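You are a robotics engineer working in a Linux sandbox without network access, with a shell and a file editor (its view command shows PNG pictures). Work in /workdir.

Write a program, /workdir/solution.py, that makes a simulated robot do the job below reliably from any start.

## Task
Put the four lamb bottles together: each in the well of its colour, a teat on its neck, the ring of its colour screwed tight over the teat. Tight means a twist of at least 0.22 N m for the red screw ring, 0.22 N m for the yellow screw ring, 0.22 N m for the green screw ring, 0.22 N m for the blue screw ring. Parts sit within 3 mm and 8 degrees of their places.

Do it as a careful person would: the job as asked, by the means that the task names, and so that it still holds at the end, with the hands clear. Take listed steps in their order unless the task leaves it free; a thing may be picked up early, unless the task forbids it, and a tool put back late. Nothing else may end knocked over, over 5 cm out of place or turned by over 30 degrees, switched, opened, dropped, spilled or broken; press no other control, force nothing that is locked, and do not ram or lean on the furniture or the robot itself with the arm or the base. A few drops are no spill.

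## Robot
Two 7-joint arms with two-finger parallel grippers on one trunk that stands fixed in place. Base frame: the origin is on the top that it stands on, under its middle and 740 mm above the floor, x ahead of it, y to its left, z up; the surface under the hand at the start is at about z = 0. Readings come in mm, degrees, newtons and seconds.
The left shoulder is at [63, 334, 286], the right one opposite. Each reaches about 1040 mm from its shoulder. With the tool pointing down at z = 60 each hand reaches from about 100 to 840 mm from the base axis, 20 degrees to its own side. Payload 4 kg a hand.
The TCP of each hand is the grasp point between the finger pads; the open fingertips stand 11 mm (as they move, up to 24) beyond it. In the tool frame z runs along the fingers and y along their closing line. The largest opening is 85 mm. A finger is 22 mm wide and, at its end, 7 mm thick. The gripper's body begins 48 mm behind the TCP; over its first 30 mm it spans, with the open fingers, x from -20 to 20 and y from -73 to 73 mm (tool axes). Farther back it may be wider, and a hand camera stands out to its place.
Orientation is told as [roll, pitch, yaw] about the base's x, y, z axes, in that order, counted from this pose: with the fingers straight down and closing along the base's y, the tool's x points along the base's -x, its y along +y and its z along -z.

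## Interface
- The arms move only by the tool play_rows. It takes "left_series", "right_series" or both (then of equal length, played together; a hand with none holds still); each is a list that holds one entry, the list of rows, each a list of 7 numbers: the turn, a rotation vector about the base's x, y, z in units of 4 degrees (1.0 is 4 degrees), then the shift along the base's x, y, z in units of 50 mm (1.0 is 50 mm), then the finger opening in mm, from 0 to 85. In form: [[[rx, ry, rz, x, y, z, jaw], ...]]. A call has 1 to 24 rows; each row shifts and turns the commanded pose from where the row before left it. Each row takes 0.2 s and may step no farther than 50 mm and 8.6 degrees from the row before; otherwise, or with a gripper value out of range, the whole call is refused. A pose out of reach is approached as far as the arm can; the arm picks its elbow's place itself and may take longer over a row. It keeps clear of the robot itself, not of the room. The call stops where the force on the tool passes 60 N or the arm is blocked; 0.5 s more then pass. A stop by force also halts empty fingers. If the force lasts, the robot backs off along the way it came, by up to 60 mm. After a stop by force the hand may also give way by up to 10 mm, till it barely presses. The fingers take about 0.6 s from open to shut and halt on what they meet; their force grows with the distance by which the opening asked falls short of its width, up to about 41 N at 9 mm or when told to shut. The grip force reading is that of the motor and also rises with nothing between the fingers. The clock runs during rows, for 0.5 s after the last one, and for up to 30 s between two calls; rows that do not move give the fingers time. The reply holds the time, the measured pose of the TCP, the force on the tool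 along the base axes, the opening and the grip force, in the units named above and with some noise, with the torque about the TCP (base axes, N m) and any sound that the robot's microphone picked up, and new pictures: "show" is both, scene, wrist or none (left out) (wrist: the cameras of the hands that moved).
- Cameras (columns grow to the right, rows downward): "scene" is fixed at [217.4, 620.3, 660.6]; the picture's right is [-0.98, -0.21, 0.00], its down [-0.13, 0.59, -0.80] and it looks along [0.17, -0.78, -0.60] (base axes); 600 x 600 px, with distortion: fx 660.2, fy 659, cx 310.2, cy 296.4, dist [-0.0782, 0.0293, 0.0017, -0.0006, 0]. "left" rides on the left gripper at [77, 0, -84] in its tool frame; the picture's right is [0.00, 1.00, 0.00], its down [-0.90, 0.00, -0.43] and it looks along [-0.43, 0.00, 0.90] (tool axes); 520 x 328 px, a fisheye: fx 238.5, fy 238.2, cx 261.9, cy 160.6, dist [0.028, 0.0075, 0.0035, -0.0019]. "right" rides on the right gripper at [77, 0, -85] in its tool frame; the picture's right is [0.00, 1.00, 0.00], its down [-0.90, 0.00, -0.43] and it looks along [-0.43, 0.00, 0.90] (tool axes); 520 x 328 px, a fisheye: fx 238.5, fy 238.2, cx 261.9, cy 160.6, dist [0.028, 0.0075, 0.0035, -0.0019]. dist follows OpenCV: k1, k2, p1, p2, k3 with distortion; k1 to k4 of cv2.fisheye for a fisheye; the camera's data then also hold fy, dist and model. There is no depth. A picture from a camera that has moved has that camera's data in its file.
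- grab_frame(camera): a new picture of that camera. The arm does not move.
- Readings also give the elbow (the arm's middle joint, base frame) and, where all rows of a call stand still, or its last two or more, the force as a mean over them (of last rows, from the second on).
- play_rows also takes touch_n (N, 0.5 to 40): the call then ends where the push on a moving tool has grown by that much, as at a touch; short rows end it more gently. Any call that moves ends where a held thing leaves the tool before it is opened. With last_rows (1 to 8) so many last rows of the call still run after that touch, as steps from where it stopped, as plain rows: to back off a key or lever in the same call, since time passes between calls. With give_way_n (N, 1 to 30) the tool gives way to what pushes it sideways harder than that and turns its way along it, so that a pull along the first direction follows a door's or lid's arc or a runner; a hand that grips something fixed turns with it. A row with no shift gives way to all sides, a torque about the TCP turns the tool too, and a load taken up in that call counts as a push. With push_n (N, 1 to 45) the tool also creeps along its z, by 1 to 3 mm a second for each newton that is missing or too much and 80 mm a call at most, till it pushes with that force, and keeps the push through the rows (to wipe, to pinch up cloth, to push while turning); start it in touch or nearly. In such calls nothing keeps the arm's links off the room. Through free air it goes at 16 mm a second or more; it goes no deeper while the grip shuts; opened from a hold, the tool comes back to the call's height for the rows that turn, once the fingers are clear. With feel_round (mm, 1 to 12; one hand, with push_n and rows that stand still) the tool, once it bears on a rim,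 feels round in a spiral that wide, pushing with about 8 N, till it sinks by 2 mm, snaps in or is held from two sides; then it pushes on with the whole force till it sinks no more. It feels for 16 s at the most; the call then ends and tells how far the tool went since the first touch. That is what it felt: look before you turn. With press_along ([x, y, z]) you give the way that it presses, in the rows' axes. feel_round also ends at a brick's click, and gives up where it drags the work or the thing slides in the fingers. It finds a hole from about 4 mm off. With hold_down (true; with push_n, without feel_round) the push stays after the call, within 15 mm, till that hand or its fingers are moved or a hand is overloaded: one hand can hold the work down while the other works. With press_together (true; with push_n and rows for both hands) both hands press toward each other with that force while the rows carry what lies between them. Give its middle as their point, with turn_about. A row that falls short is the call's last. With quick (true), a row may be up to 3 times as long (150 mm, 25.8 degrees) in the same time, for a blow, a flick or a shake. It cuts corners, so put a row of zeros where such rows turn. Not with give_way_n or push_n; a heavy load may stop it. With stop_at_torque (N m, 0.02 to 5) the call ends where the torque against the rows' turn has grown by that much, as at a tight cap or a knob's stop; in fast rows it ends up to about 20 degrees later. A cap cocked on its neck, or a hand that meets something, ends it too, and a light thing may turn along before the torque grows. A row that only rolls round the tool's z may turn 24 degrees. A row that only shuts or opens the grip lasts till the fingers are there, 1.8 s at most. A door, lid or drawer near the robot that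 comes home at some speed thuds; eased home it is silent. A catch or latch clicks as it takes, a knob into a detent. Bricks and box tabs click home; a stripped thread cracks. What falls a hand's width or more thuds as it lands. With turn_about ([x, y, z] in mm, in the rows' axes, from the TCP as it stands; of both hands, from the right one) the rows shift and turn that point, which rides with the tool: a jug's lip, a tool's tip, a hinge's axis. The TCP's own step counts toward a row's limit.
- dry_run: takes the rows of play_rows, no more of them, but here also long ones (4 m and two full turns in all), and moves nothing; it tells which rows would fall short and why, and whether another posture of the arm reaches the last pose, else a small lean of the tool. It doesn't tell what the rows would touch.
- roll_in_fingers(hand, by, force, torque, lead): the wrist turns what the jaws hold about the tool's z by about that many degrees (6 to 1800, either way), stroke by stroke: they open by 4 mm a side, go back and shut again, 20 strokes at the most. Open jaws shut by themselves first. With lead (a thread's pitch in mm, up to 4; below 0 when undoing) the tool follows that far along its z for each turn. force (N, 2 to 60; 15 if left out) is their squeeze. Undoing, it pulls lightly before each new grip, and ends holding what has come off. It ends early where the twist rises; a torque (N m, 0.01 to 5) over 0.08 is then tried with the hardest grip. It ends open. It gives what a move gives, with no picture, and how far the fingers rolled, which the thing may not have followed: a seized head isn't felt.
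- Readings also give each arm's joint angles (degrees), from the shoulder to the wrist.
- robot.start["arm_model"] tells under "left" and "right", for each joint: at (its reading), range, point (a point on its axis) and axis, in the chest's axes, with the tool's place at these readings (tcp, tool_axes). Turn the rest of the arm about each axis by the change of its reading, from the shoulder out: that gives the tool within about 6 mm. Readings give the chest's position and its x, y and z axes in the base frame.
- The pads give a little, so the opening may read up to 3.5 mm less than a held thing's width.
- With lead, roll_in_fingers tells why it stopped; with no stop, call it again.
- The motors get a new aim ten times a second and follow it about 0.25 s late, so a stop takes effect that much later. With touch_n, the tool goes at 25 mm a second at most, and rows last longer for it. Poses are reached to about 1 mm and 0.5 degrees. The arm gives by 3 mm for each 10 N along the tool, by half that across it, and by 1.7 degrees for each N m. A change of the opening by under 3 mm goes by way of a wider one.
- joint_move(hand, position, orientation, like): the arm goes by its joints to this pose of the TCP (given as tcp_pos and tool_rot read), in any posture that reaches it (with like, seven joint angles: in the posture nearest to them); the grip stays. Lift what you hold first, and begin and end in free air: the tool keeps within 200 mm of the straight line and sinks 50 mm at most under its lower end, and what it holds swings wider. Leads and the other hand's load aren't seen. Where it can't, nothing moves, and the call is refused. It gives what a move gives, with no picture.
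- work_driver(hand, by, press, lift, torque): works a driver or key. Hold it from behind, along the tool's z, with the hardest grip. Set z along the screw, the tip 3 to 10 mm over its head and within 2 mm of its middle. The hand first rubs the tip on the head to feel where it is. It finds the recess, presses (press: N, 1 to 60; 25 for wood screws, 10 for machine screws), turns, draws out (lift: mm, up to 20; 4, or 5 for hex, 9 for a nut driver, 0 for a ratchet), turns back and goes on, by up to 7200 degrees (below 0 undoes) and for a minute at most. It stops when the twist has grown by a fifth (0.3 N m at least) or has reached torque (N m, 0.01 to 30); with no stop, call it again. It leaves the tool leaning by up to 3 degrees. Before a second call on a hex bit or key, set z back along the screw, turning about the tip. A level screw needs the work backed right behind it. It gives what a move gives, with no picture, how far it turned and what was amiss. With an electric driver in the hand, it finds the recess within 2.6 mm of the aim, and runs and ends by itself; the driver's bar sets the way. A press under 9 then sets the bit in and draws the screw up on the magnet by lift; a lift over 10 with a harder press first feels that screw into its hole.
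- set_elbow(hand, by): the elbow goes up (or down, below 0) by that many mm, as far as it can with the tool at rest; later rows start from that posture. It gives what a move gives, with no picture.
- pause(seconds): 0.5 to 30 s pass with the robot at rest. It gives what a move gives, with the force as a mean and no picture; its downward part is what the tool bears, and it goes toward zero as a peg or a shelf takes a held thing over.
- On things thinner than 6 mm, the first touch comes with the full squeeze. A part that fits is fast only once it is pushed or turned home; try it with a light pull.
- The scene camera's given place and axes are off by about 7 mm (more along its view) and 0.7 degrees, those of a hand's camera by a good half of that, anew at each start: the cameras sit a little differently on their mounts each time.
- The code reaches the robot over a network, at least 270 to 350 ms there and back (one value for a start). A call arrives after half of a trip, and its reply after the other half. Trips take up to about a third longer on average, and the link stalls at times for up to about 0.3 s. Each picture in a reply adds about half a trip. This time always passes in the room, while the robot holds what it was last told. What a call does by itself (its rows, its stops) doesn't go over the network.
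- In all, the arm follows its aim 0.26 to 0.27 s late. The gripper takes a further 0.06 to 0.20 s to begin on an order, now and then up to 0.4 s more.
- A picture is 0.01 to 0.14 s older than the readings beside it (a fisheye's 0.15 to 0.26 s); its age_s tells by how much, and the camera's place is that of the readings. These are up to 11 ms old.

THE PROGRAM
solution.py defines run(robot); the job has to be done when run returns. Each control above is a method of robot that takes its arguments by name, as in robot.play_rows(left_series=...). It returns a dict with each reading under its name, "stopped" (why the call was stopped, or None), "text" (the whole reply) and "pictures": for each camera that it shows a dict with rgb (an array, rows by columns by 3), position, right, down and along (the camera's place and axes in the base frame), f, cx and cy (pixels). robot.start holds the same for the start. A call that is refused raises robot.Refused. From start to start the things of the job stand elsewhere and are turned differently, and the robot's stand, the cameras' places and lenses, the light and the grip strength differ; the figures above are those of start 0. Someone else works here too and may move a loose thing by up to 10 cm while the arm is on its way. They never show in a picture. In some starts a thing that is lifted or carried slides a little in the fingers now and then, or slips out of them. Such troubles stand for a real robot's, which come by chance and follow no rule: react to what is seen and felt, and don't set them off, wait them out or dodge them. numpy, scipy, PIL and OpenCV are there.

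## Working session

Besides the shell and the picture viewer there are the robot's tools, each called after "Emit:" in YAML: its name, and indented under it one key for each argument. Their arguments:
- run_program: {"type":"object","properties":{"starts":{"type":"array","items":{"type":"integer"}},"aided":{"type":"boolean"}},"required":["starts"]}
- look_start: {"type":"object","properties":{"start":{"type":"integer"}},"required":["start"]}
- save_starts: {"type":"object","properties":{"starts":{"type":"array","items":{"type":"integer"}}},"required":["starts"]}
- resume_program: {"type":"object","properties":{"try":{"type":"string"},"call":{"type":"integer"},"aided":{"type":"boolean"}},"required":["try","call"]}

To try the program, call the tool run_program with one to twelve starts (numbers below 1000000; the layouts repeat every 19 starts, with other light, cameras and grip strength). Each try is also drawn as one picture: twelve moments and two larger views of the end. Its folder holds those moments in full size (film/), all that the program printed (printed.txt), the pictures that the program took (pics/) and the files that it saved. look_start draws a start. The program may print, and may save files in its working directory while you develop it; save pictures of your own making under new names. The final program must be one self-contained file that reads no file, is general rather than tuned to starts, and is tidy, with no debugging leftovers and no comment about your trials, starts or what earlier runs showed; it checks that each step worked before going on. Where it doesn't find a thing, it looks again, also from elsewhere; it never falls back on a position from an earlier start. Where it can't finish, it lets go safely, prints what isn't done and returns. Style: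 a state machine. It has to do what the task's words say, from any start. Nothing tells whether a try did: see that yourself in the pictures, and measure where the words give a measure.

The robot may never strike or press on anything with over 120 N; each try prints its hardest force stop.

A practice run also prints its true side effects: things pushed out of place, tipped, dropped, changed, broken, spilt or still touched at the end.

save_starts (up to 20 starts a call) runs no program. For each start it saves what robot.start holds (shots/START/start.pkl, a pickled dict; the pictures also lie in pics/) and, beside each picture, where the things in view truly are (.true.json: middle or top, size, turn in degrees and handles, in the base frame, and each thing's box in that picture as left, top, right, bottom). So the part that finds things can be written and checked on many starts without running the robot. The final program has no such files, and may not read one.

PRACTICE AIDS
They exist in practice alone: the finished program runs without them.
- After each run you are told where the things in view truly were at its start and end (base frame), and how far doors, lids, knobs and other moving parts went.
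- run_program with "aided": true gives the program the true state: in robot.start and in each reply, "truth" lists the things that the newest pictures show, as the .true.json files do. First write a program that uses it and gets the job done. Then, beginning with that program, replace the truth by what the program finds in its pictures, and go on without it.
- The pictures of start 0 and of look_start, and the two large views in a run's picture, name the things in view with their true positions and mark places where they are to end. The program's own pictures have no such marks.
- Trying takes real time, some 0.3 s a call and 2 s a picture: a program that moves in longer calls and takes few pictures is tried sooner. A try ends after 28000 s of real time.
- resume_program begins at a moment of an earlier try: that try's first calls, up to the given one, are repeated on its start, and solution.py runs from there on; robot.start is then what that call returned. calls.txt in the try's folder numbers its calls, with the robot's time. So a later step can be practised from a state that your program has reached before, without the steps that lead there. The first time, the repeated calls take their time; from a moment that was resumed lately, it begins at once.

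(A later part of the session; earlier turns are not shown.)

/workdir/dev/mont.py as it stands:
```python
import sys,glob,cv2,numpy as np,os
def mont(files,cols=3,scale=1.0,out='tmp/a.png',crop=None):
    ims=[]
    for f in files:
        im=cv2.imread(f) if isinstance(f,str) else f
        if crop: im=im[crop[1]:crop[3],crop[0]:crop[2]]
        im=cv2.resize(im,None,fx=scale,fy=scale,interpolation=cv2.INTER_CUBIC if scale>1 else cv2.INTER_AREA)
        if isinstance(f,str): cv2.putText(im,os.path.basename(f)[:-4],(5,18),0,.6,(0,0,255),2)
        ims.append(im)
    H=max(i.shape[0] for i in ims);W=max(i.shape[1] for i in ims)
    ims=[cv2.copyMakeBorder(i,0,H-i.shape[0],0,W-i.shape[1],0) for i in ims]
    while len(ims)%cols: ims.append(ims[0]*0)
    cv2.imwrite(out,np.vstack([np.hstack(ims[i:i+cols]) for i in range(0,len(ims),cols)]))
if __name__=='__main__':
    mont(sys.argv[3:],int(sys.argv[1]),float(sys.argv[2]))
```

View /workdir/tmp/a.png

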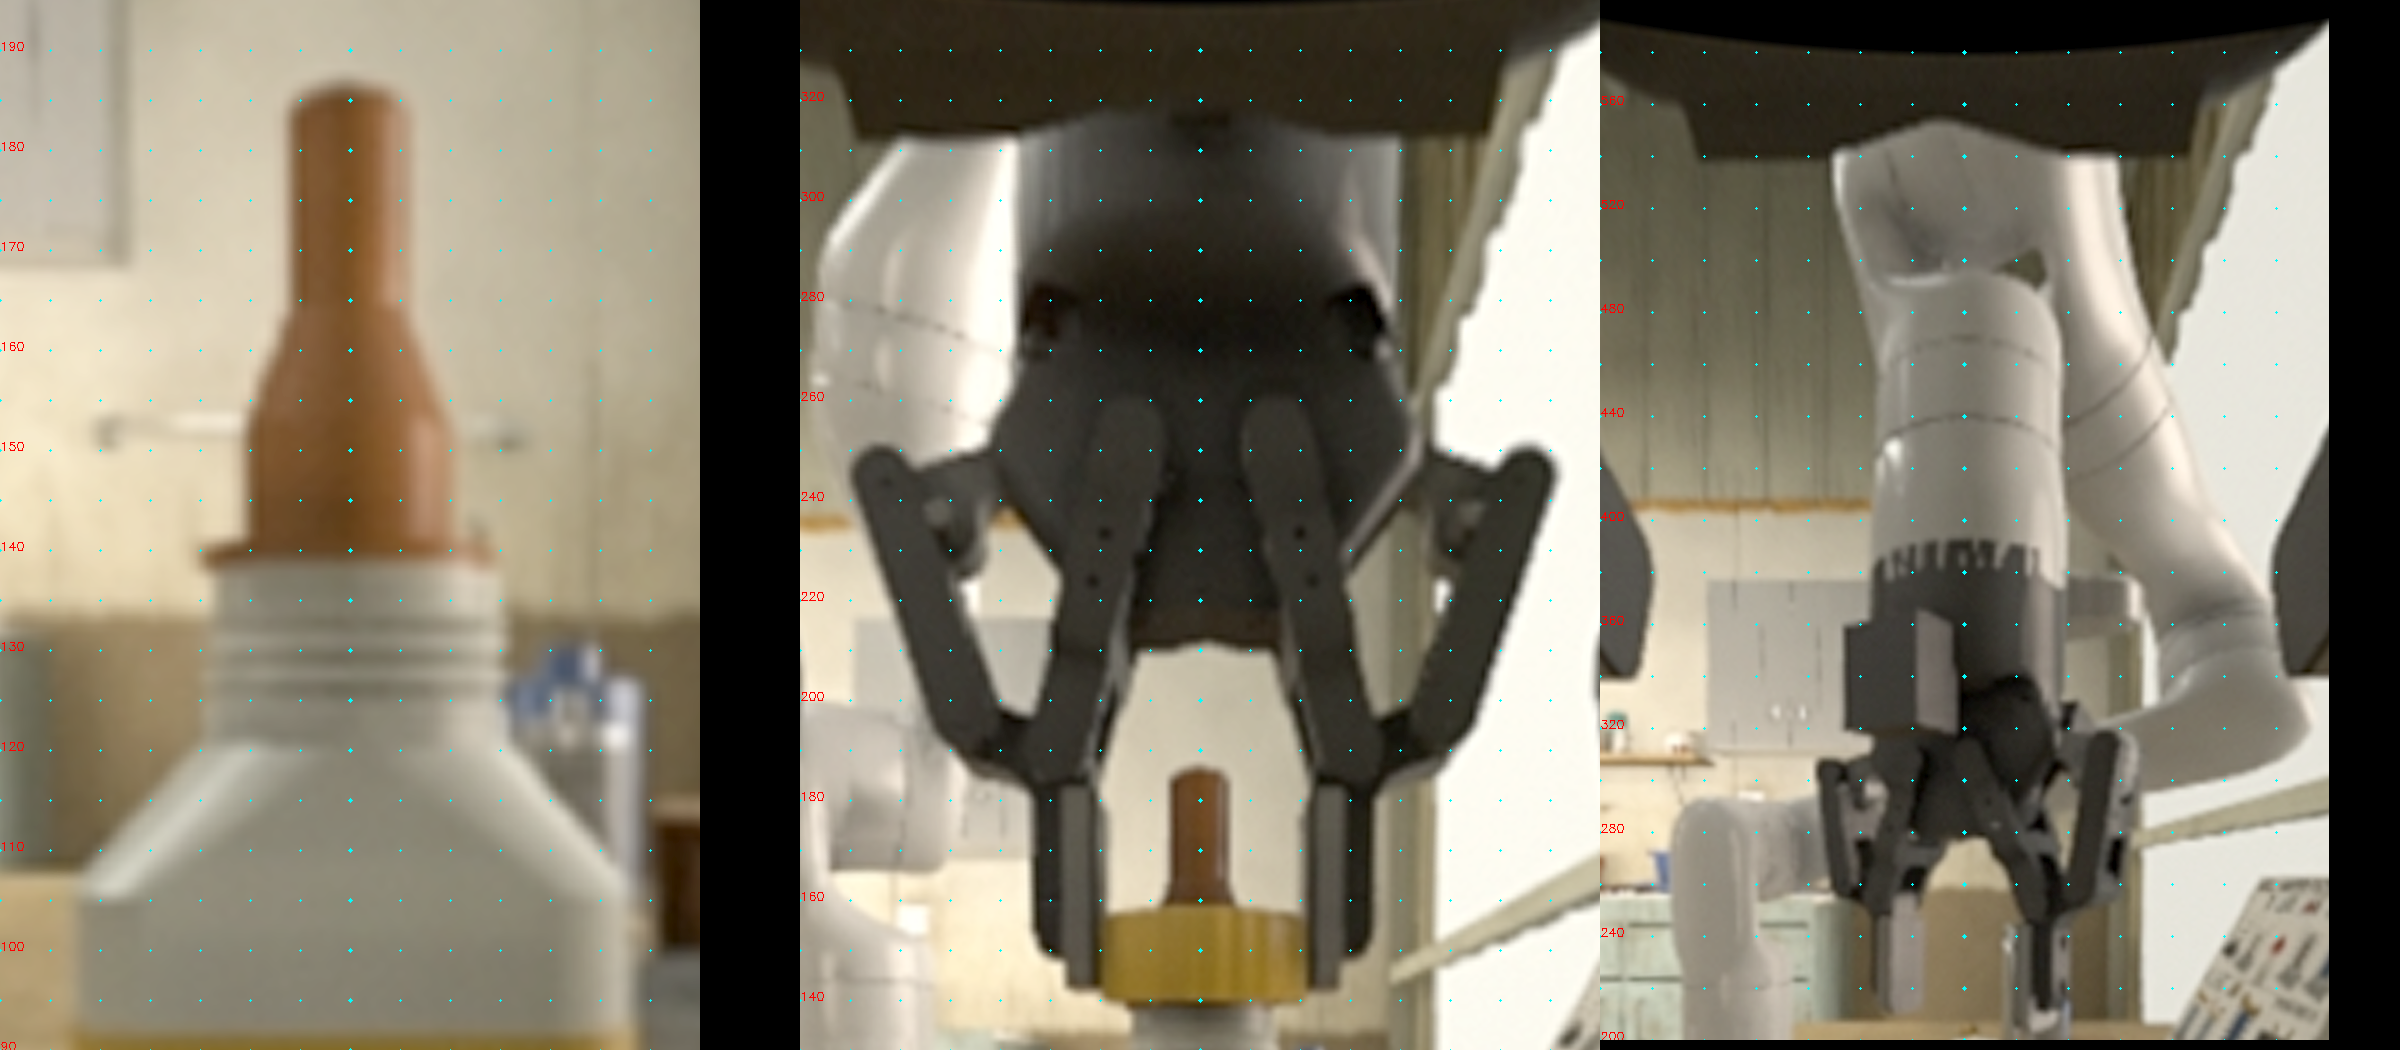

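View /workdir/tmp/b.png

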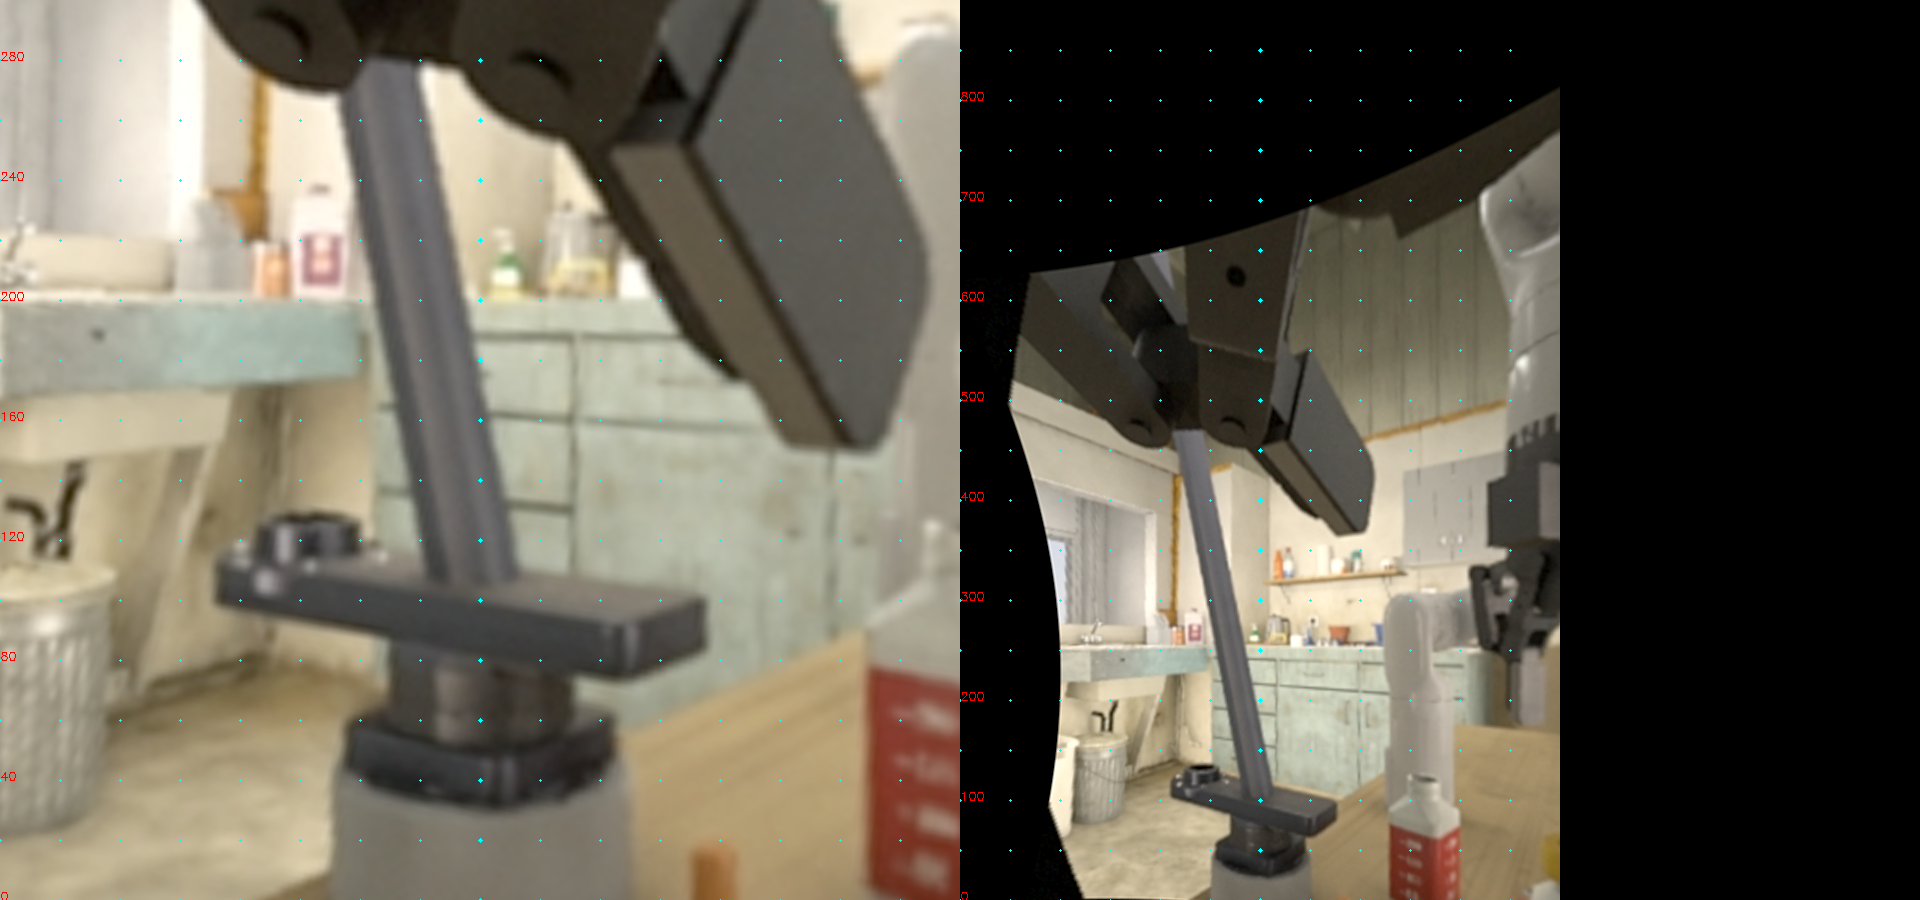

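```bash
mkdir -p /workdir/src; cd /workdir; cat > src/00_head.py <<'E'
"""Puts four lamb bottles together: bottles into their wells, teats on, rings screwed tight.

Units are millimetres, degrees, newtons and newton metres. A pose is a 4x4 matrix, in the base
frame unless its name says otherwise. A part's own frame has its origin in the middle of its foot
and z up its axis. The file runs from the bottom layer to the top one: geometry, seeing,
the model of the workplace, planning, the arms, and last the state machine that does the job.
"""
import itertools
from dataclasses import dataclass, field

import cv2
import numpy as np
from scipy.ndimage import map_coordinates
from scipy.optimize import least_squares
from scipy.spatial.transform import Rotation

HANDS = ("left", "right")
OTHER, RED, YELLOW, GREEN, BLUE, ORANGE, WOOD, PALE, DARK = range(9)
COLOUR_NAMES = {RED: "red", YELLOW: "yellow", GREEN: "green", BLUE: "blue"}
COLOURS = tuple(COLOUR_NAMES)

RACK_HALF = np.array([180.0, 49.0])
RACK_TOP = 50.2
WELL_PITCH = 88.0
WELL_FLOOR = 10.0
MARK_HALF = np.array([24.0, 7.0])
MARK_OFFSET = 38.2


# ---------------------------------------------------------------------------------------------
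# Geometry
# ---------------------------------------------------------------------------------------------

def shift(x=0.0, y=0.0, z=0.0):
    pose = np.eye(4)
    pose[:3, 3] = x, y, z
    return pose


def turn(x=0.0, y=0.0, z=0.0):
    """The turn by a rotation vector."""
    pose = np.eye(4)
    pose[:3, :3] = cv2.Rodrigues(np.radians([float(x), float(y), float(z)]))[0]
    return pose


def flat_pose(x, y, yaw, z=0.0):
    return shift(x, y, z) @ turn(z=yaw)


def nudge(step):
    """The pose made of a shift (three numbers) and a rotation vector (three more)."""
    return shift(*step[:3]) @ turn(*step[3:])


def inverse(pose):
    result = np.eye(4)
    result[:3, :3] = pose[:3, :3].T
    result[:3, 3] = -pose[:3, 3] @ pose[:3, :3]
    return result


def moved(pose, points):
    return np.asarray(points, float) @ pose[:3, :3].T + pose[:3, 3]


def turn_between(first, second):
    """The rotation vector, in the base's axes, that takes the first pose's axes to the second's."""
    return Rotation.from_matrix(second[:3, :3] @ first[:3, :3].T).as_rotvec(degrees=True)


def length(vectors):
    return np.linalg.norm(vectors, axis=-1)


def unit(vectors):
    return vectors / (length(vectors)[..., None] + 1e-12)


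def apart(first, second):
    return float(length(first[:3, 3] - second[:3, 3]))


def heading(vector):
    return float(np.degrees(np.arctan2(vector[1], vector[0])))


def tilt_of(pose):
    return float(np.degrees(np.arccos(np.clip(pose[2, 2], -1, 1))))


def wrapped(angle):
    return (angle + 180.0) % 360.0 - 180.0
E
cat > src/10_view.py <<'E'
# ---------------------------------------------------------------------------------------------
# Pictures
# ---------------------------------------------------------------------------------------------

WOOD_RGB = np.array([120.0, 99.0, 65.0], np.float32)


def hue_saturation_value(rgb):
    hsv = cv2.cvtColor(rgb / np.float32(255), cv2.COLOR_RGB2HSV)
    return (hsv[..., 0] + 40) % 360 - 40, hsv[..., 1], hsv[..., 2]


def balanced(rgb):
    """Takes out a camera's brightness and colour cast, going by the wood of the bench."""
    rgb = rgb.astype(np.float32)
    for low_hue, high_hue in ((28, 48), (33, 42)):
        sample = np.ascontiguousarray(rgb[::3, ::3])
        hue, saturation, value = hue_saturation_value(sample)
        wood = (hue > low_hue) & (hue < high_hue) & (abs(saturation - 0.47) < 0.12) & (value > 0.15)
        if wood.sum() > 200:
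            rgb = rgb * (WOOD_RGB / np.median(sample[wood], axis=0))
    return rgb


def colour_classes(rgb):
    hue, saturation, value = hue_saturation_value(cv2.GaussianBlur(rgb, (0, 0), 0.6))
    classes = np.full(hue.shape, OTHER, np.uint8)
    classes[saturation < 0.28] = PALE
    classes[(saturation < 0.36) & (value < 0.24) | (value < 0.07)] = DARK
    for name, low_hue, high_hue, least_saturation, least_value in (
            (WOOD, 30, 44, 0.36, 0.1), (RED, -20, 15, 0.5, 0.1), (ORANGE, 15, 33, 0.59, 0.1),
            (YELLOW, 37.5, 58, 0.61, 0.15), (GREEN, 85, 170, 0.3, 0.1), (BLUE, 195, 250, 0.3, 0.12)):
        classes[(hue >= low_hue) & (hue < high_hue) & (saturation > least_saturation)
                & (value > least_value)] = name
    return classes


class Camera:
    """What has been learnt about a camera: its true pose relative to the pose that it reports."""

    def __init__(self, name):
        self.name = name
        self.error = np.zeros(6)
        self.calibrated = False


class View:
    """One picture with its colour classes and the camera model that goes with it."""

    def __init__(self, picture, camera):
        self.camera = camera
        self.rgb = balanced(np.asarray(picture["rgb"]))
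        self.classes = colour_classes(self.rgb)
        self.reported = shift(*picture["position"])
        axes = np.array([picture["right"], picture["down"], picture["along"]]).T
        self.reported[:3, :3] = Rotation.from_matrix(axes).as_matrix()
        self.focal = np.array([picture["f"], picture.get("fy", picture["f"])])
        self.centre = np.array([picture["cx"], picture["cy"]])
        self.fisheye = picture.get("model") == "fisheye"
        self.distortion = np.r_[picture.get("dist", []), np.zeros(5)][:5]

    @property
    def pose(self):
        return self.reported @ nudge(self.camera.error)

    def _bend(self, local):
        """Where directions in the camera's frame land, in units of the focal length."""
        k = self.distortion
        if self.fisheye:
            radius = length(local[..., :2]) + 1e-9
            angle = np.minimum(np.arctan2(radius, local[..., 2]), 1.5)
            return local[..., :2] * (angle * np.polyval([*k[3::-1], 1], angle ** 2) / radius)[..., None]
        plane = np.clip(local[..., :2] / np.maximum(local[..., 2:], 1e-3), -1.5, 1.5)
        square = (plane ** 2).sum(-1, keepdims=True)
        skew = k[[3, 2]]
        return (plane * (np.polyval([k[4], k[1], k[0], 1], square) + 2 * (plane @ skew)[..., None])
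                + square * skew)

    def project(self, points):
        return self._bend(moved(inverse(self.pose), points)) * self.focal + self.centre

    def rays(self, pixels):
        wanted = (np.asarray(pixels, float) - self.centre) / self.focal
        guess = wanted
        for _ in range(6):
            size = length(guess)[..., None] + 1e-9
            local = np.concatenate([guess, size / np.tan(size) if self.fisheye else size / size], -1)
            guess = guess + wanted - self._bend(local)
        return unit(local) @ self.pose[:3, :3].T

    def on_level(self, pixels, height):
        """The points at this height that the pixels show."""
        eye, rays = self.pose[:3, 3], self.rays(pixels)
        return eye + rays * ((height - eye[2]) / np.minimum(rays[..., 2:], -0.02))

    def class_at(self, pixels):
        """Colour classes at pixels; beyond the picture's edge it is dark, like a finger."""
        column, row = np.rint(pixels[..., 0]).astype(int), np.rint(pixels[..., 1]).astype(int)
        rows, columns = self.classes.shape
        within = (column >= 0) & (column < columns) & (row >= 0) & (row < rows)
        return np.where(within, self.classes[row.clip(0, rows - 1), column.clip(0, columns - 1)], DARK)

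    def blobs(self, colour):
        """The middle and the area of each patch of a colour."""
        mask = cv2.morphologyEx((self.classes == colour).astype(np.uint8), cv2.MORPH_OPEN,
                                cv2.getStructuringElement(cv2.MORPH_CROSS, (3, 3)))
        _, _, stats, middles = cv2.connectedComponentsWithStats(mask, connectivity=4)
        return [(middle, area) for middle, area in zip(middles[1:], stats[1:, 4]) if area >= 14]

    def find_edges(self, colour, pixels, normals, reach):
        """Looks along each normal for where the colour ends: (found, offset in pixels)."""
        steps = np.arange(-reach - 1.5, reach + 1.6, 0.5)
        inside = self.class_at(pixels[:, None] + steps[:, None] * normals[:, None]) == colour
        ends = (inside[:, :-5] & inside[:, 1:-4] & inside[:, 2:-3]
                & ~inside[:, 3:-2] & ~inside[:, 4:-1] & ~inside[:, 5:])
        places = steps[2:-3] + 0.25
        rough = places[np.argmin(np.where(ends, abs(places), np.inf), axis=1)]
        fine = np.arange(-2.5, 2.6, 0.5)
        line = pixels[:, None] + (rough[:, None] + fine)[..., None] * normals[:, None]
        profile = np.stack([map_coordinates(self.rgb[..., channel], [line[..., 1], line[..., 0]],
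                                            order=1, mode="nearest") for channel in range(3)], -1)
        change = unit(profile[:, -1] - profile[:, 0])
        slope = np.einsum("nsc,nc->ns", np.diff(profile, axis=1), change)
        weight = np.maximum(slope - 0.4 * slope.max(axis=1, keepdims=True), 1e-9)
        return ends.any(axis=1), rough + weight @ (fine[:-1] + 0.25) / weight.sum(axis=1)
E
cat > dev/build.sh <<'E'
cd /workdir; python3 - "$@" <<'P'
import glob,sys
t="\n\n".join(open(f).read() for f in sorted(glob.glob('src/*.py')))
open('dev/sol.py','w').write(t)
if sys.argv[1:]==['final']: open('solution.py','w').write(t)
elif sys.argv[1:]: open('solution.py','w').write(t+"\n\n"+"\n".join(open(f).read() for f in sys.argv[1:]))
P
E
sh dev/build.sh; cat > dev/util.py <<'E'
import sys,pickle,json,glob,time; sys.path.insert(0,'/workdir/dev')
from sol import *
from mont import mont
np.set_printoptions(precision=2,suppress=True,linewidth=200)
PAL=np.array([[90,60,90],[0,0,255],[0,255,255],[0,200,0],[255,60,0],[0,128,255],[70,100,120],[230,230,230],[0,0,0]],np.uint8)
def bgr(v): return np.ascontiguousarray(v.rgb.clip(0,255).astype(np.uint8)[...,::-1])
def loadpics(run):
    log=pickle.load(open(f'runs/{run}/log.pkl','rb')); out=[]; last=None
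    for n,k,r in log:
        if 'left_tcp_pos' in r: last=r
        for c,p in r['pictures'].items():
            p=dict(p); p['cam']=c; p['read']=last; p['truth']=r.get('truth'); out.append(p)
    return out
def shot(s):
    d=pickle.load(open(f'shots/{s}/start.pkl','rb')); th={}
    for c in ['scene','left','right']:
        for t in json.load(open(f'shots/{s}/pics/000_{c}.true.json'))['things']: th[(t['name'],tuple(t['centre']))]=t
    return d,list(th.values())
E
cat > dev/t1.py <<'E'
from util import *
P=[shot(s)[0]['pictures'][c] for s,c in [(1,'left'),(3,'right'),(5,'right'),(8,'left')]]
a=loadpics('004_start4');b=loadpics('005_start4');c=loadpics('003_start4')
P+=[a[14],a[21],a[24],b[3],b[8],c[13],c[14],c[19]]
ims=[]
for p in P:
    v=View(p,Camera('x')); ims+=[bgr(v),PAL[v.classes]]
mont(ims,4)
v=View(shot(0)[0]['pictures']['scene'],Camera('x')); print(v.project(v.on_level([[10,590],[580,300]],0)))
v=View(shot(0)[0]['pictures']['left'],Camera('x')); print(v.project(v.on_level([[20,60],[480,100]],0)))
E
python3 dev/t1.py
```

```text
[[ 10. 590.]
 [580. 300.]]
[[ 20.  60.]
 [480. 100.]]
```

View /workdir/tmp/a.png

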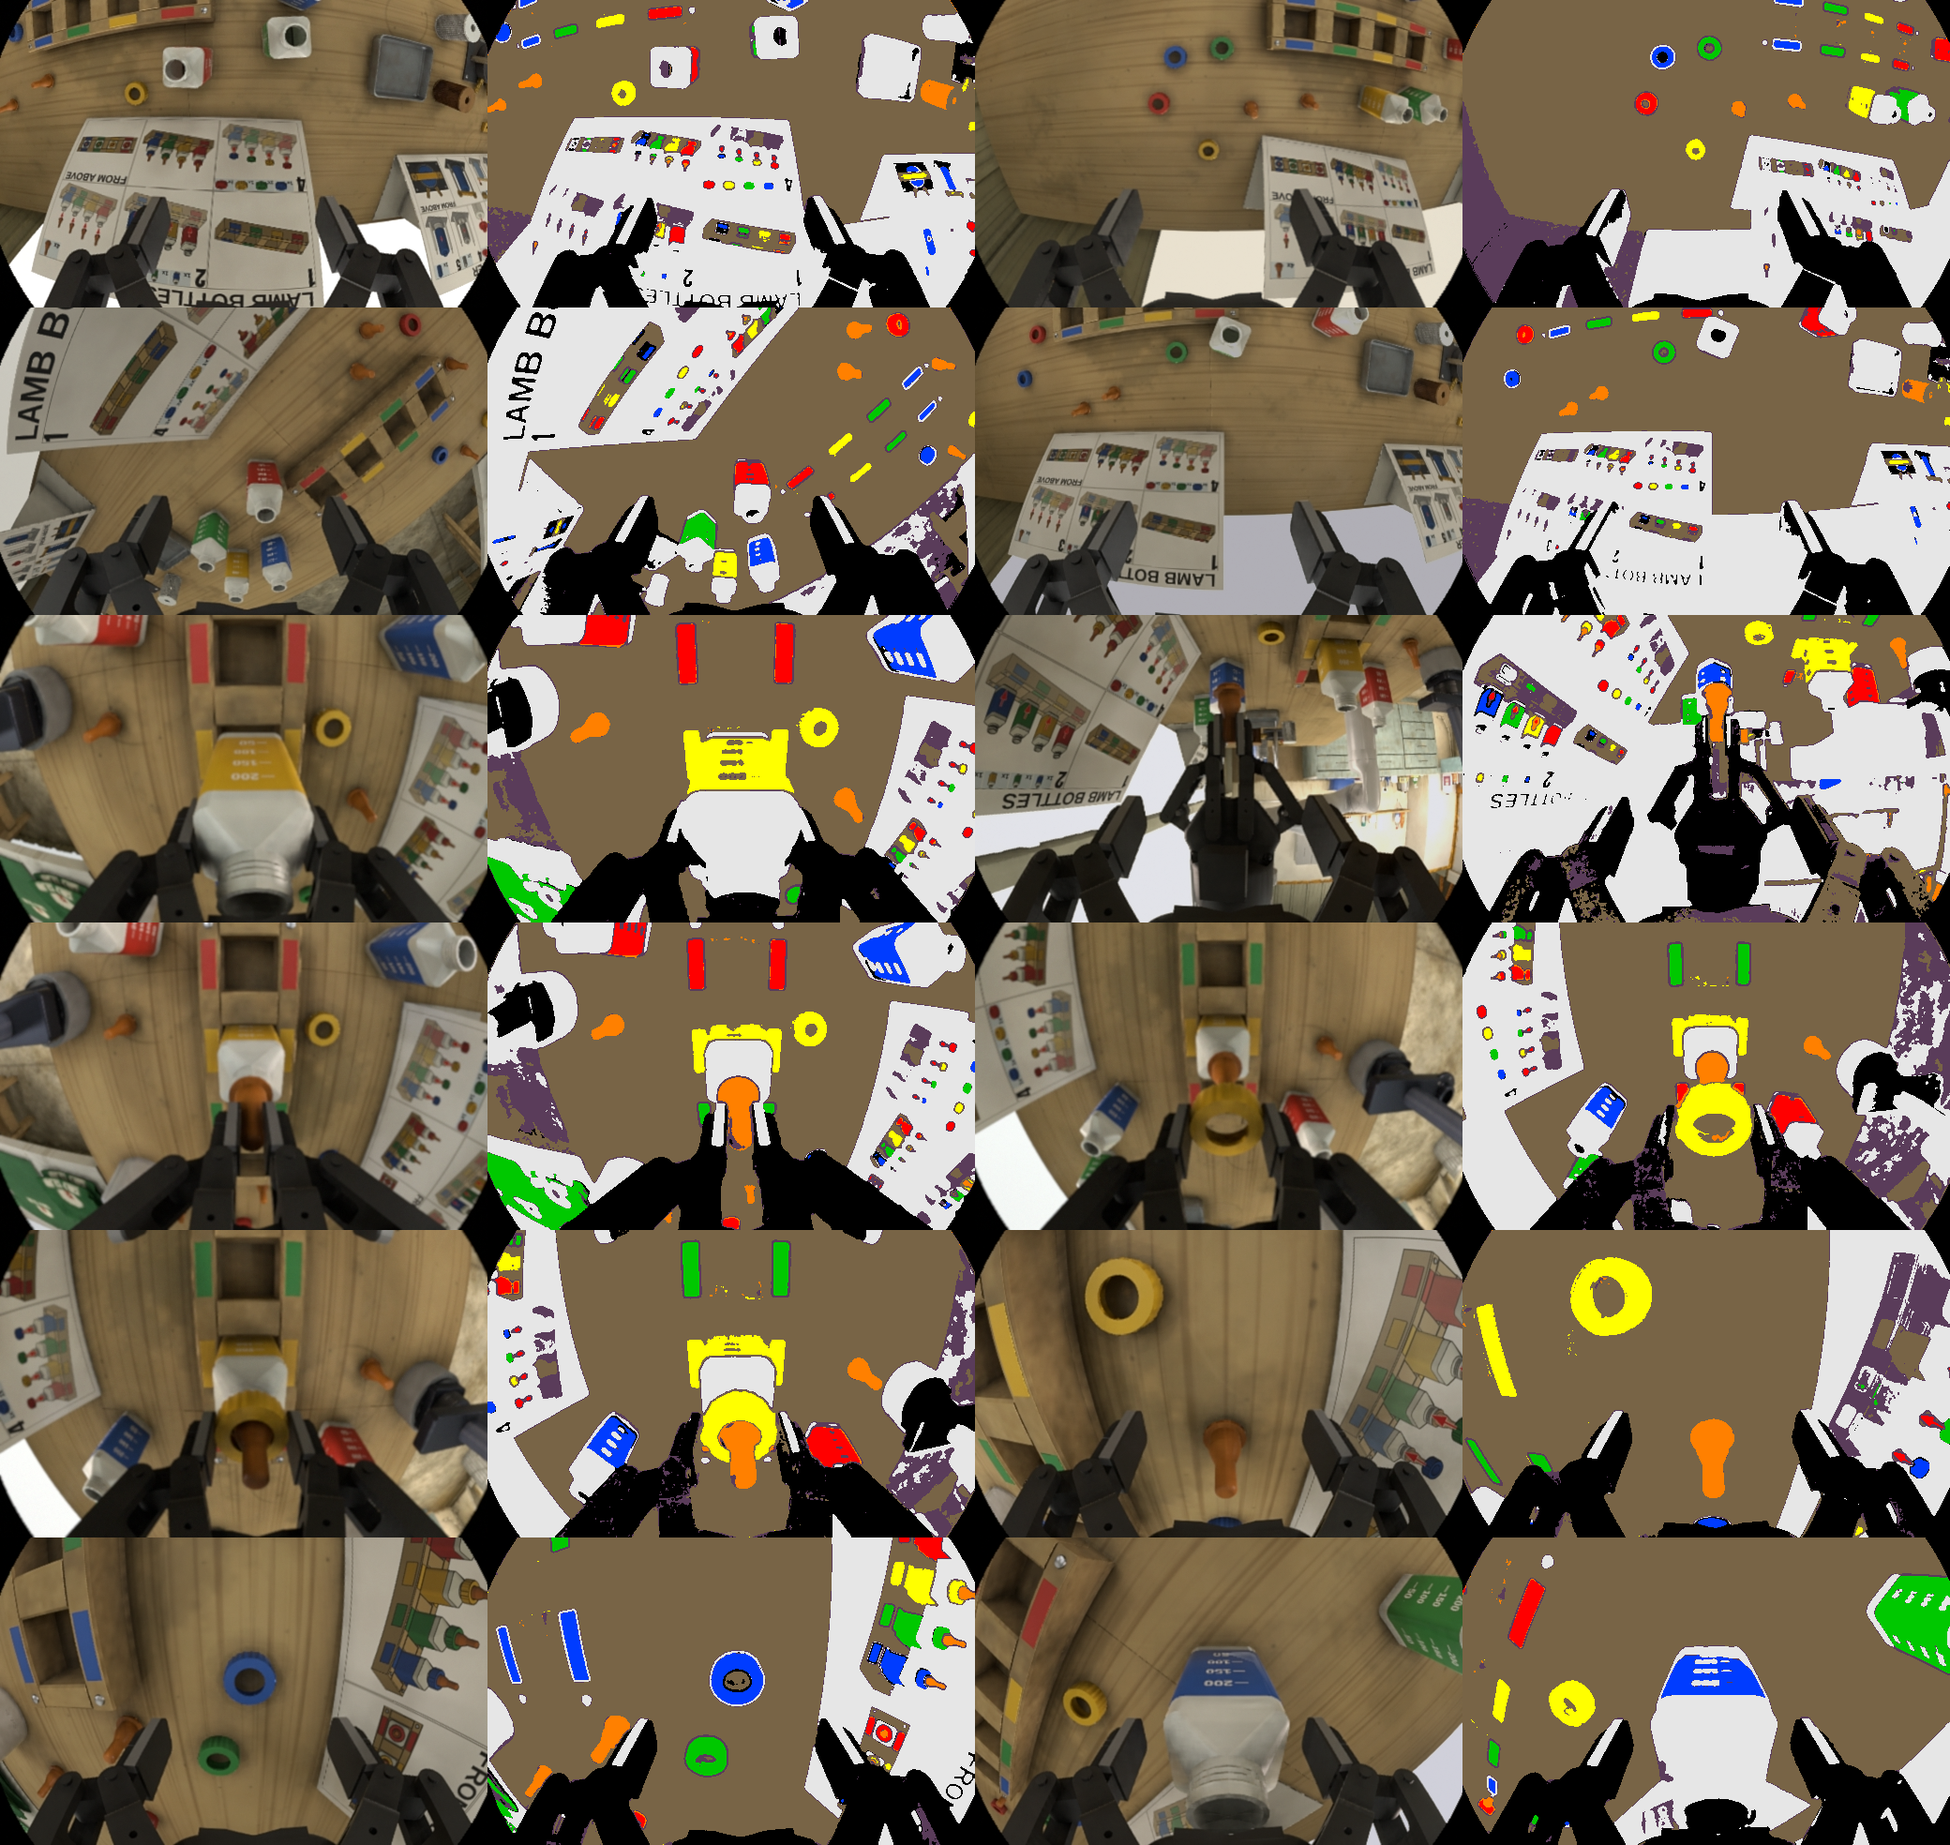

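```bash
cd /workdir; cat > src/20_shape.py <<'E'
# ---------------------------------------------------------------------------------------------
# The parts' shapes, and fitting them to pictures
# ---------------------------------------------------------------------------------------------

SECTORS = 40


def circle(radius, height):
    angles = np.arange(SECTORS) * 2 * np.pi / SECTORS
    return np.c_[radius * np.cos(angles), radius * np.sin(angles), np.full(SECTORS, height)]


def rounded_square(half, corner, height):
    flat = half - corner
    arc = np.radians([0.0, 22.5, 45.0, 67.5, 90.0])
    quarter = np.r_[half + 1j * flat * np.array([0, 1, 2]) / 3, flat * (1 + 1j) + corner * np.exp(1j * arc),
                    flat * np.array([2, 1]) / 3 + 1j * half]
    points = np.concatenate([quarter * 1j ** side for side in range(4)])
    return np.c_[points.real, points.imag, np.full(SECTORS, height)]


class Mesh:
    """A surface spanned between cross-sections; it is white but for the painted bands."""

    def __init__(self, sections, painted_bands=None):
        self.points = np.concatenate(sections)
        index = np.arange(len(self.points)).reshape(-1, SECTORS)
        beside = np.roll(index, -1, axis=1)
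        self.faces = np.stack([index[:-1], beside[:-1], beside[1:], index[1:]], -1).reshape(-1, 4)
        corners = self.points[self.faces]
        self.middles = corners.mean(axis=1)
        self.normals = np.cross(corners[:, 2] - corners[:, 0], corners[:, 3] - corners[:, 1])
        band = np.arange(len(self.faces)) // SECTORS
        self.painted = np.isin(band, band if painted_bands is None else painted_bands)
        upright = np.stack([index[:-1], index[1:], index[:-1], np.roll(index[:-1], 1, axis=1)], -1)
        level = np.stack([index[1:-1], beside[1:-1], index[:-2], index[1:-1]], -1)
        edges = np.concatenate([upright.reshape(-1, 4), level.reshape(-1, 4)])
        self.edge_ends, self.edge_faces = edges[:, :2], edges[:, 2:]


def bottle_mesh():
    body = [rounded_square(26.0, 6.0, height) for height in (2.0, *np.linspace(8.0, 82.0, 8), 94.0)]
    shoulder = [(body[-1] + circle(14.2, 110.0)) / 2]
    neck = [circle(14.2, height) for height in (110.0, 119.0, 128.0)]
    return Mesh([circle(0.1, 0.0), rounded_square(24.0, 5.0, 0.0), *body, *shoulder, *neck, circle(0.1, 128.0)],
                painted_bands=list(range(3, 10)))


def turned_mesh(*profile):
    return Mesh([circle(radius, height) for radius, height in profile])


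@dataclass(frozen=True, eq=False)
class Kind:
    name: str
    mesh: Mesh
    radius: float
    height: float


BOTTLE = Kind("bottle", bottle_mesh(), 26.0, 128.0)
TEAT = Kind("teat", turned_mesh((0.1, 0), (10.5, 0), (10.5, 6), (15, 6), (15, 8.4), (10.3, 8.4), (10.3, 15), (10.3, 21),
                                (8.2, 27), (6, 32.5), (6, 39), (6, 46), (6, 52.4), (4, 54.4), (0.1, 54.4)), 15.0, 54.4)
RING = Kind("ring", turned_mesh((12, 14.6), (15.6, 14.6), (15.6, 0), (20.4, 0), (20.4, 8), (20.4, 16.4), (19.4, 17.4),
                                (12, 17.4), (12, 14.6)), 20.4, 17.4)


class Drawing:
    """How a part in a given pose would look in a view, were nothing in front of it."""

    SCALE = 3

    def __init__(self, view, kind, colour, pose):
        self.view, self.mesh, self.colour = view, kind.mesh, colour
        self.pixels = view.project(moved(pose, self.mesh.points)).clip(-100, 700)
        to_eye = moved(inverse(pose), view.pose[:3, 3]) - self.mesh.middles
        facing = (to_eye * self.mesh.normals).sum(axis=1) > 0
        self.shown = np.where(facing, np.where(self.mesh.painted, colour, PALE), OTHER)
        self.corner = np.floor(self.pixels.min(axis=0)) - 3
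        size = (np.ceil(self.pixels.max(axis=0)) + 4 - self.corner).astype(int) * self.SCALE
        self.image = np.zeros(size[::-1], np.uint8)
        polygons = np.rint((self.pixels - self.corner) * self.SCALE * 16).astype(np.int32)[self.mesh.faces]
        order = np.argsort(-length(to_eye))
        for face in order[facing[order]]:
            cv2.fillConvexPoly(self.image, polygons[face], int(self.shown[face]), shift=4)

    def _drawn_at(self, pixels):
        column, row = np.rint((pixels - self.corner) * self.SCALE).astype(int).T
        return self.image[row, column]

    def area(self, colour):
        """The pixels of the picture that would show this colour."""
        return np.argwhere(self.image[::self.SCALE, ::self.SCALE] == colour)[:, ::-1] + self.corner

    def share(self, observed=None):
        """The share of the part that the picture shows in its proper colours, or else in the given one."""
        hits = [self.view.class_at(self.area(colour)) == (colour if observed is None else observed)
                for colour in (self.colour, PALE)]
        return float(np.concatenate(hits + [[False]]).mean())

    def outline(self):
        """Visible borders of the colours: points of the part, their pixels, outward normals, colours."""
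        sides = self.shown[self.mesh.edge_faces]
        border = sides[:, 0] != sides[:, 1]
        ends = self.mesh.edge_ends[border]
        colours = np.where((sides[border] == self.colour).any(axis=1), self.colour, PALE)
        pixels = self.pixels[ends].mean(axis=1)
        normals = unit((self.pixels[ends[:, 1]] - self.pixels[ends[:, 0]])[:, ::-1] * [1, -1])
        ahead, behind = (self._drawn_at(pixels + side * normals) == colours for side in (0.7, -0.7))
        normals[ahead] *= -1
        visible = ahead != behind
        return self.mesh.points[ends].mean(axis=1)[visible], pixels[visible], normals[visible], colours[visible]

    def matched_outline(self, reach):
        """The outline's points, whether the picture has an edge near each, its pixel, its normal, its offset."""
        points, pixels, normals, colours = self.outline()
        found, offsets = np.zeros(len(points), bool), np.zeros(len(points))
        for colour in np.unique(colours):
            chosen = colours == colour
            found[chosen], offsets[chosen] = self.view.find_edges(colour, pixels[chosen], normals[chosen], reach)
        return points, found, pixels + offsets[:, None] * normals, normals, offsets

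    def quality(self):
        """From 0 to 1: how well both the colours and the outline agree with the picture."""
        _, found, _, _, offsets = self.matched_outline(2.0)
        return self.share() * float(np.append(found & (abs(offsets) < 1.3), False).mean())


def fit_pose(views, kind, colour, pose, freedom, frame=None, reaches=(7.0, 4.0, 2.5, 2.0)):
    """Moves a part from a guessed pose till its outline lies on the edges in the views.

    freedom says how far off the guess may be in each shift and each turn (0: not at all), in the
    given frame; if there is none, in the base's axes about the part's middle.
    """
    frame = shift(*moved(pose, [0, 0, kind.height / 2])) if frame is None else frame
    basis = np.diag(np.asarray(freedom, float))[np.flatnonzero(freedom)]
    part_in_frame = inverse(frame) @ pose

    def placed(values):
        return frame @ nudge(values @ basis) @ part_in_frame

    def misses(values):
        at = placed(values)
        return np.concatenate([((view.project(moved(at, points[found])) - edges[found]) * normals[found]).sum(axis=1)
                               for view, (points, found, edges, normals, _) in zip(views, matches)])

    values, identity = np.zeros(len(basis)), np.eye(len(basis))
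    for reach in reaches:
        matches = [Drawing(view, kind, colour, placed(values)).matched_outline(reach) for view in views]
        for _ in range(3):
            miss = misses(values)
            slopes = np.stack([(misses(values + 0.01 * step) - miss) / 0.01 for step in identity], -1)
            weighted = slopes.T / (1 + (miss / (0.3 * reach)) ** 2)
            values = values - np.linalg.solve(weighted @ slopes + identity, weighted @ miss + values)
    return placed(values)
E
sh dev/build.sh
cat >> dev/util.py <<'E'
def overlay(v,kind,colour,pose,size=300,text=''):
    d=Drawing(v,kind,colour,pose); pts,found,e,n,off=d.matched_outline(2.5); px=e-off[:,None]*n
    c=(d.pixels.min(0)+d.pixels.max(0))/2; w=np.ptp(d.pixels,axis=0).max()/2+10; s=size/(2*w)
    M=np.array([[s,0,-s*(c[0]-w)],[0,s,-s*(c[1]-w)]]); im=cv2.warpAffine(bgr(v),M,(size,size),flags=cv2.INTER_CUBIC)
    im=((im/255.)**.75*255).astype(np.uint8)
    for a,b,f in zip(px,e,found):
        A=tuple(np.rint((a-c+w)*s).astype(int).tolist());B=tuple(np.rint((b-c+w)*s).astype(int).tolist())
        if f: cv2.line(im,A,B,(255,0,255),1)
        cv2.circle(im,A,1,(255,255,0) if f else (0,0,0),-1)
    cv2.putText(im,text,(2,12),0,.42,(255,255,255),1)
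    return im
E
cat > dev/t2.py <<'E'
from util import *
import sol
R=Camera('r');R.error=np.array(pickle.load(open('tmp/ba1.pkl','rb'))[1]); L=Camera('l'); L.error=np.array([-2.676,-2.935,1.209,-0.558,0.05,0.271])
V=[View(p,R) for p in loadpics('003_start4') if p['cam']=='right'][1:]+[View(p,L) for p in loadpics('004_start4') if p['cam']=='left'][1:10]
d,th=shot(4)
CN={v:k for k,v in COLOUR_NAMES.items()}
obs={}
for t in th:
    n=t['name'].split()
    if n[-1] not in('bottle','teat','ring'): continue
    kind={'bottle':BOTTLE,'teat':TEAT,'ring':RING}[n[-1]]; col=CN.get(n[0],ORANGE); T=flat_pose(*t['centre'][:2],t['yaw'])
    E=[]
    for i,v in enumerate(V):
        dist=apart(v.pose,T)
        if dist>330 or Drawing(v,kind,col,T).share()<.7: continue
        F=fit_pose([v],kind,col,T,[10,10,0,0,0,10*(kind is BOTTLE)]); q=Drawing(v,kind,col,F).quality()
        E.append(np.r_[F[:2,3]-T[:2,3],turn_between(T,F)[2],q]); obs.setdefault(kind,[]).append((dist,v,col,F,q,tuple(t['centre'])))
    if E: print(t['name'],len(E),np.mean(E,0),np.std(E,0))
ims=[]
for k,o in obs.items():
    o.sort(key=lambda a:a[0])
    ims+=[overlay(v,k,c,F,320,'%d %.2f'%(d,q)) for d,v,c,F,q,_ in o[:24:2]]
if __name__=='__main__': mont(ims,6)
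E
time python3 dev/t2.py
```

```text
red bottle 2 [-2.99  2.89 -0.75  0.59] [0.25 0.03 0.28 0.01]
rubber teat 16 [-0.64  0.53  0.    0.87] [0.59 0.53 0.   0.06]
yellow bottle 2 [ 1.63 -0.41  0.26  0.53] [0.67 0.3  0.48 0.18]
rubber teat 2 [0.26 0.82 0.   0.73] [0.22 0.02 0.   0.15]
green bottle 2 [3.09 2.41 0.14 0.6 ] [0.54 0.65 0.19 0.07]
rubber teat 3 [1.13 0.42 0.   0.9 ] [0.51 0.25 0.   0.01]
blue bottle 3 [ 0.73 -1.32 -0.23  0.4 ] [0.42 0.16 0.2  0.11]
yellow screw ring 18 [0.55 0.17 0.   0.66] [0.75 0.5  0.   0.17]
green screw ring 3 [-0.88 -0.09  0.    0.78] [0.08 0.35 0.   0.07]
blue screw ring 5 [0.53 0.   0.   0.66] [0.69 0.25 0.   0.1 ]
real	0m1.579s
user	0m1.563s
sys	0m0.202s
```

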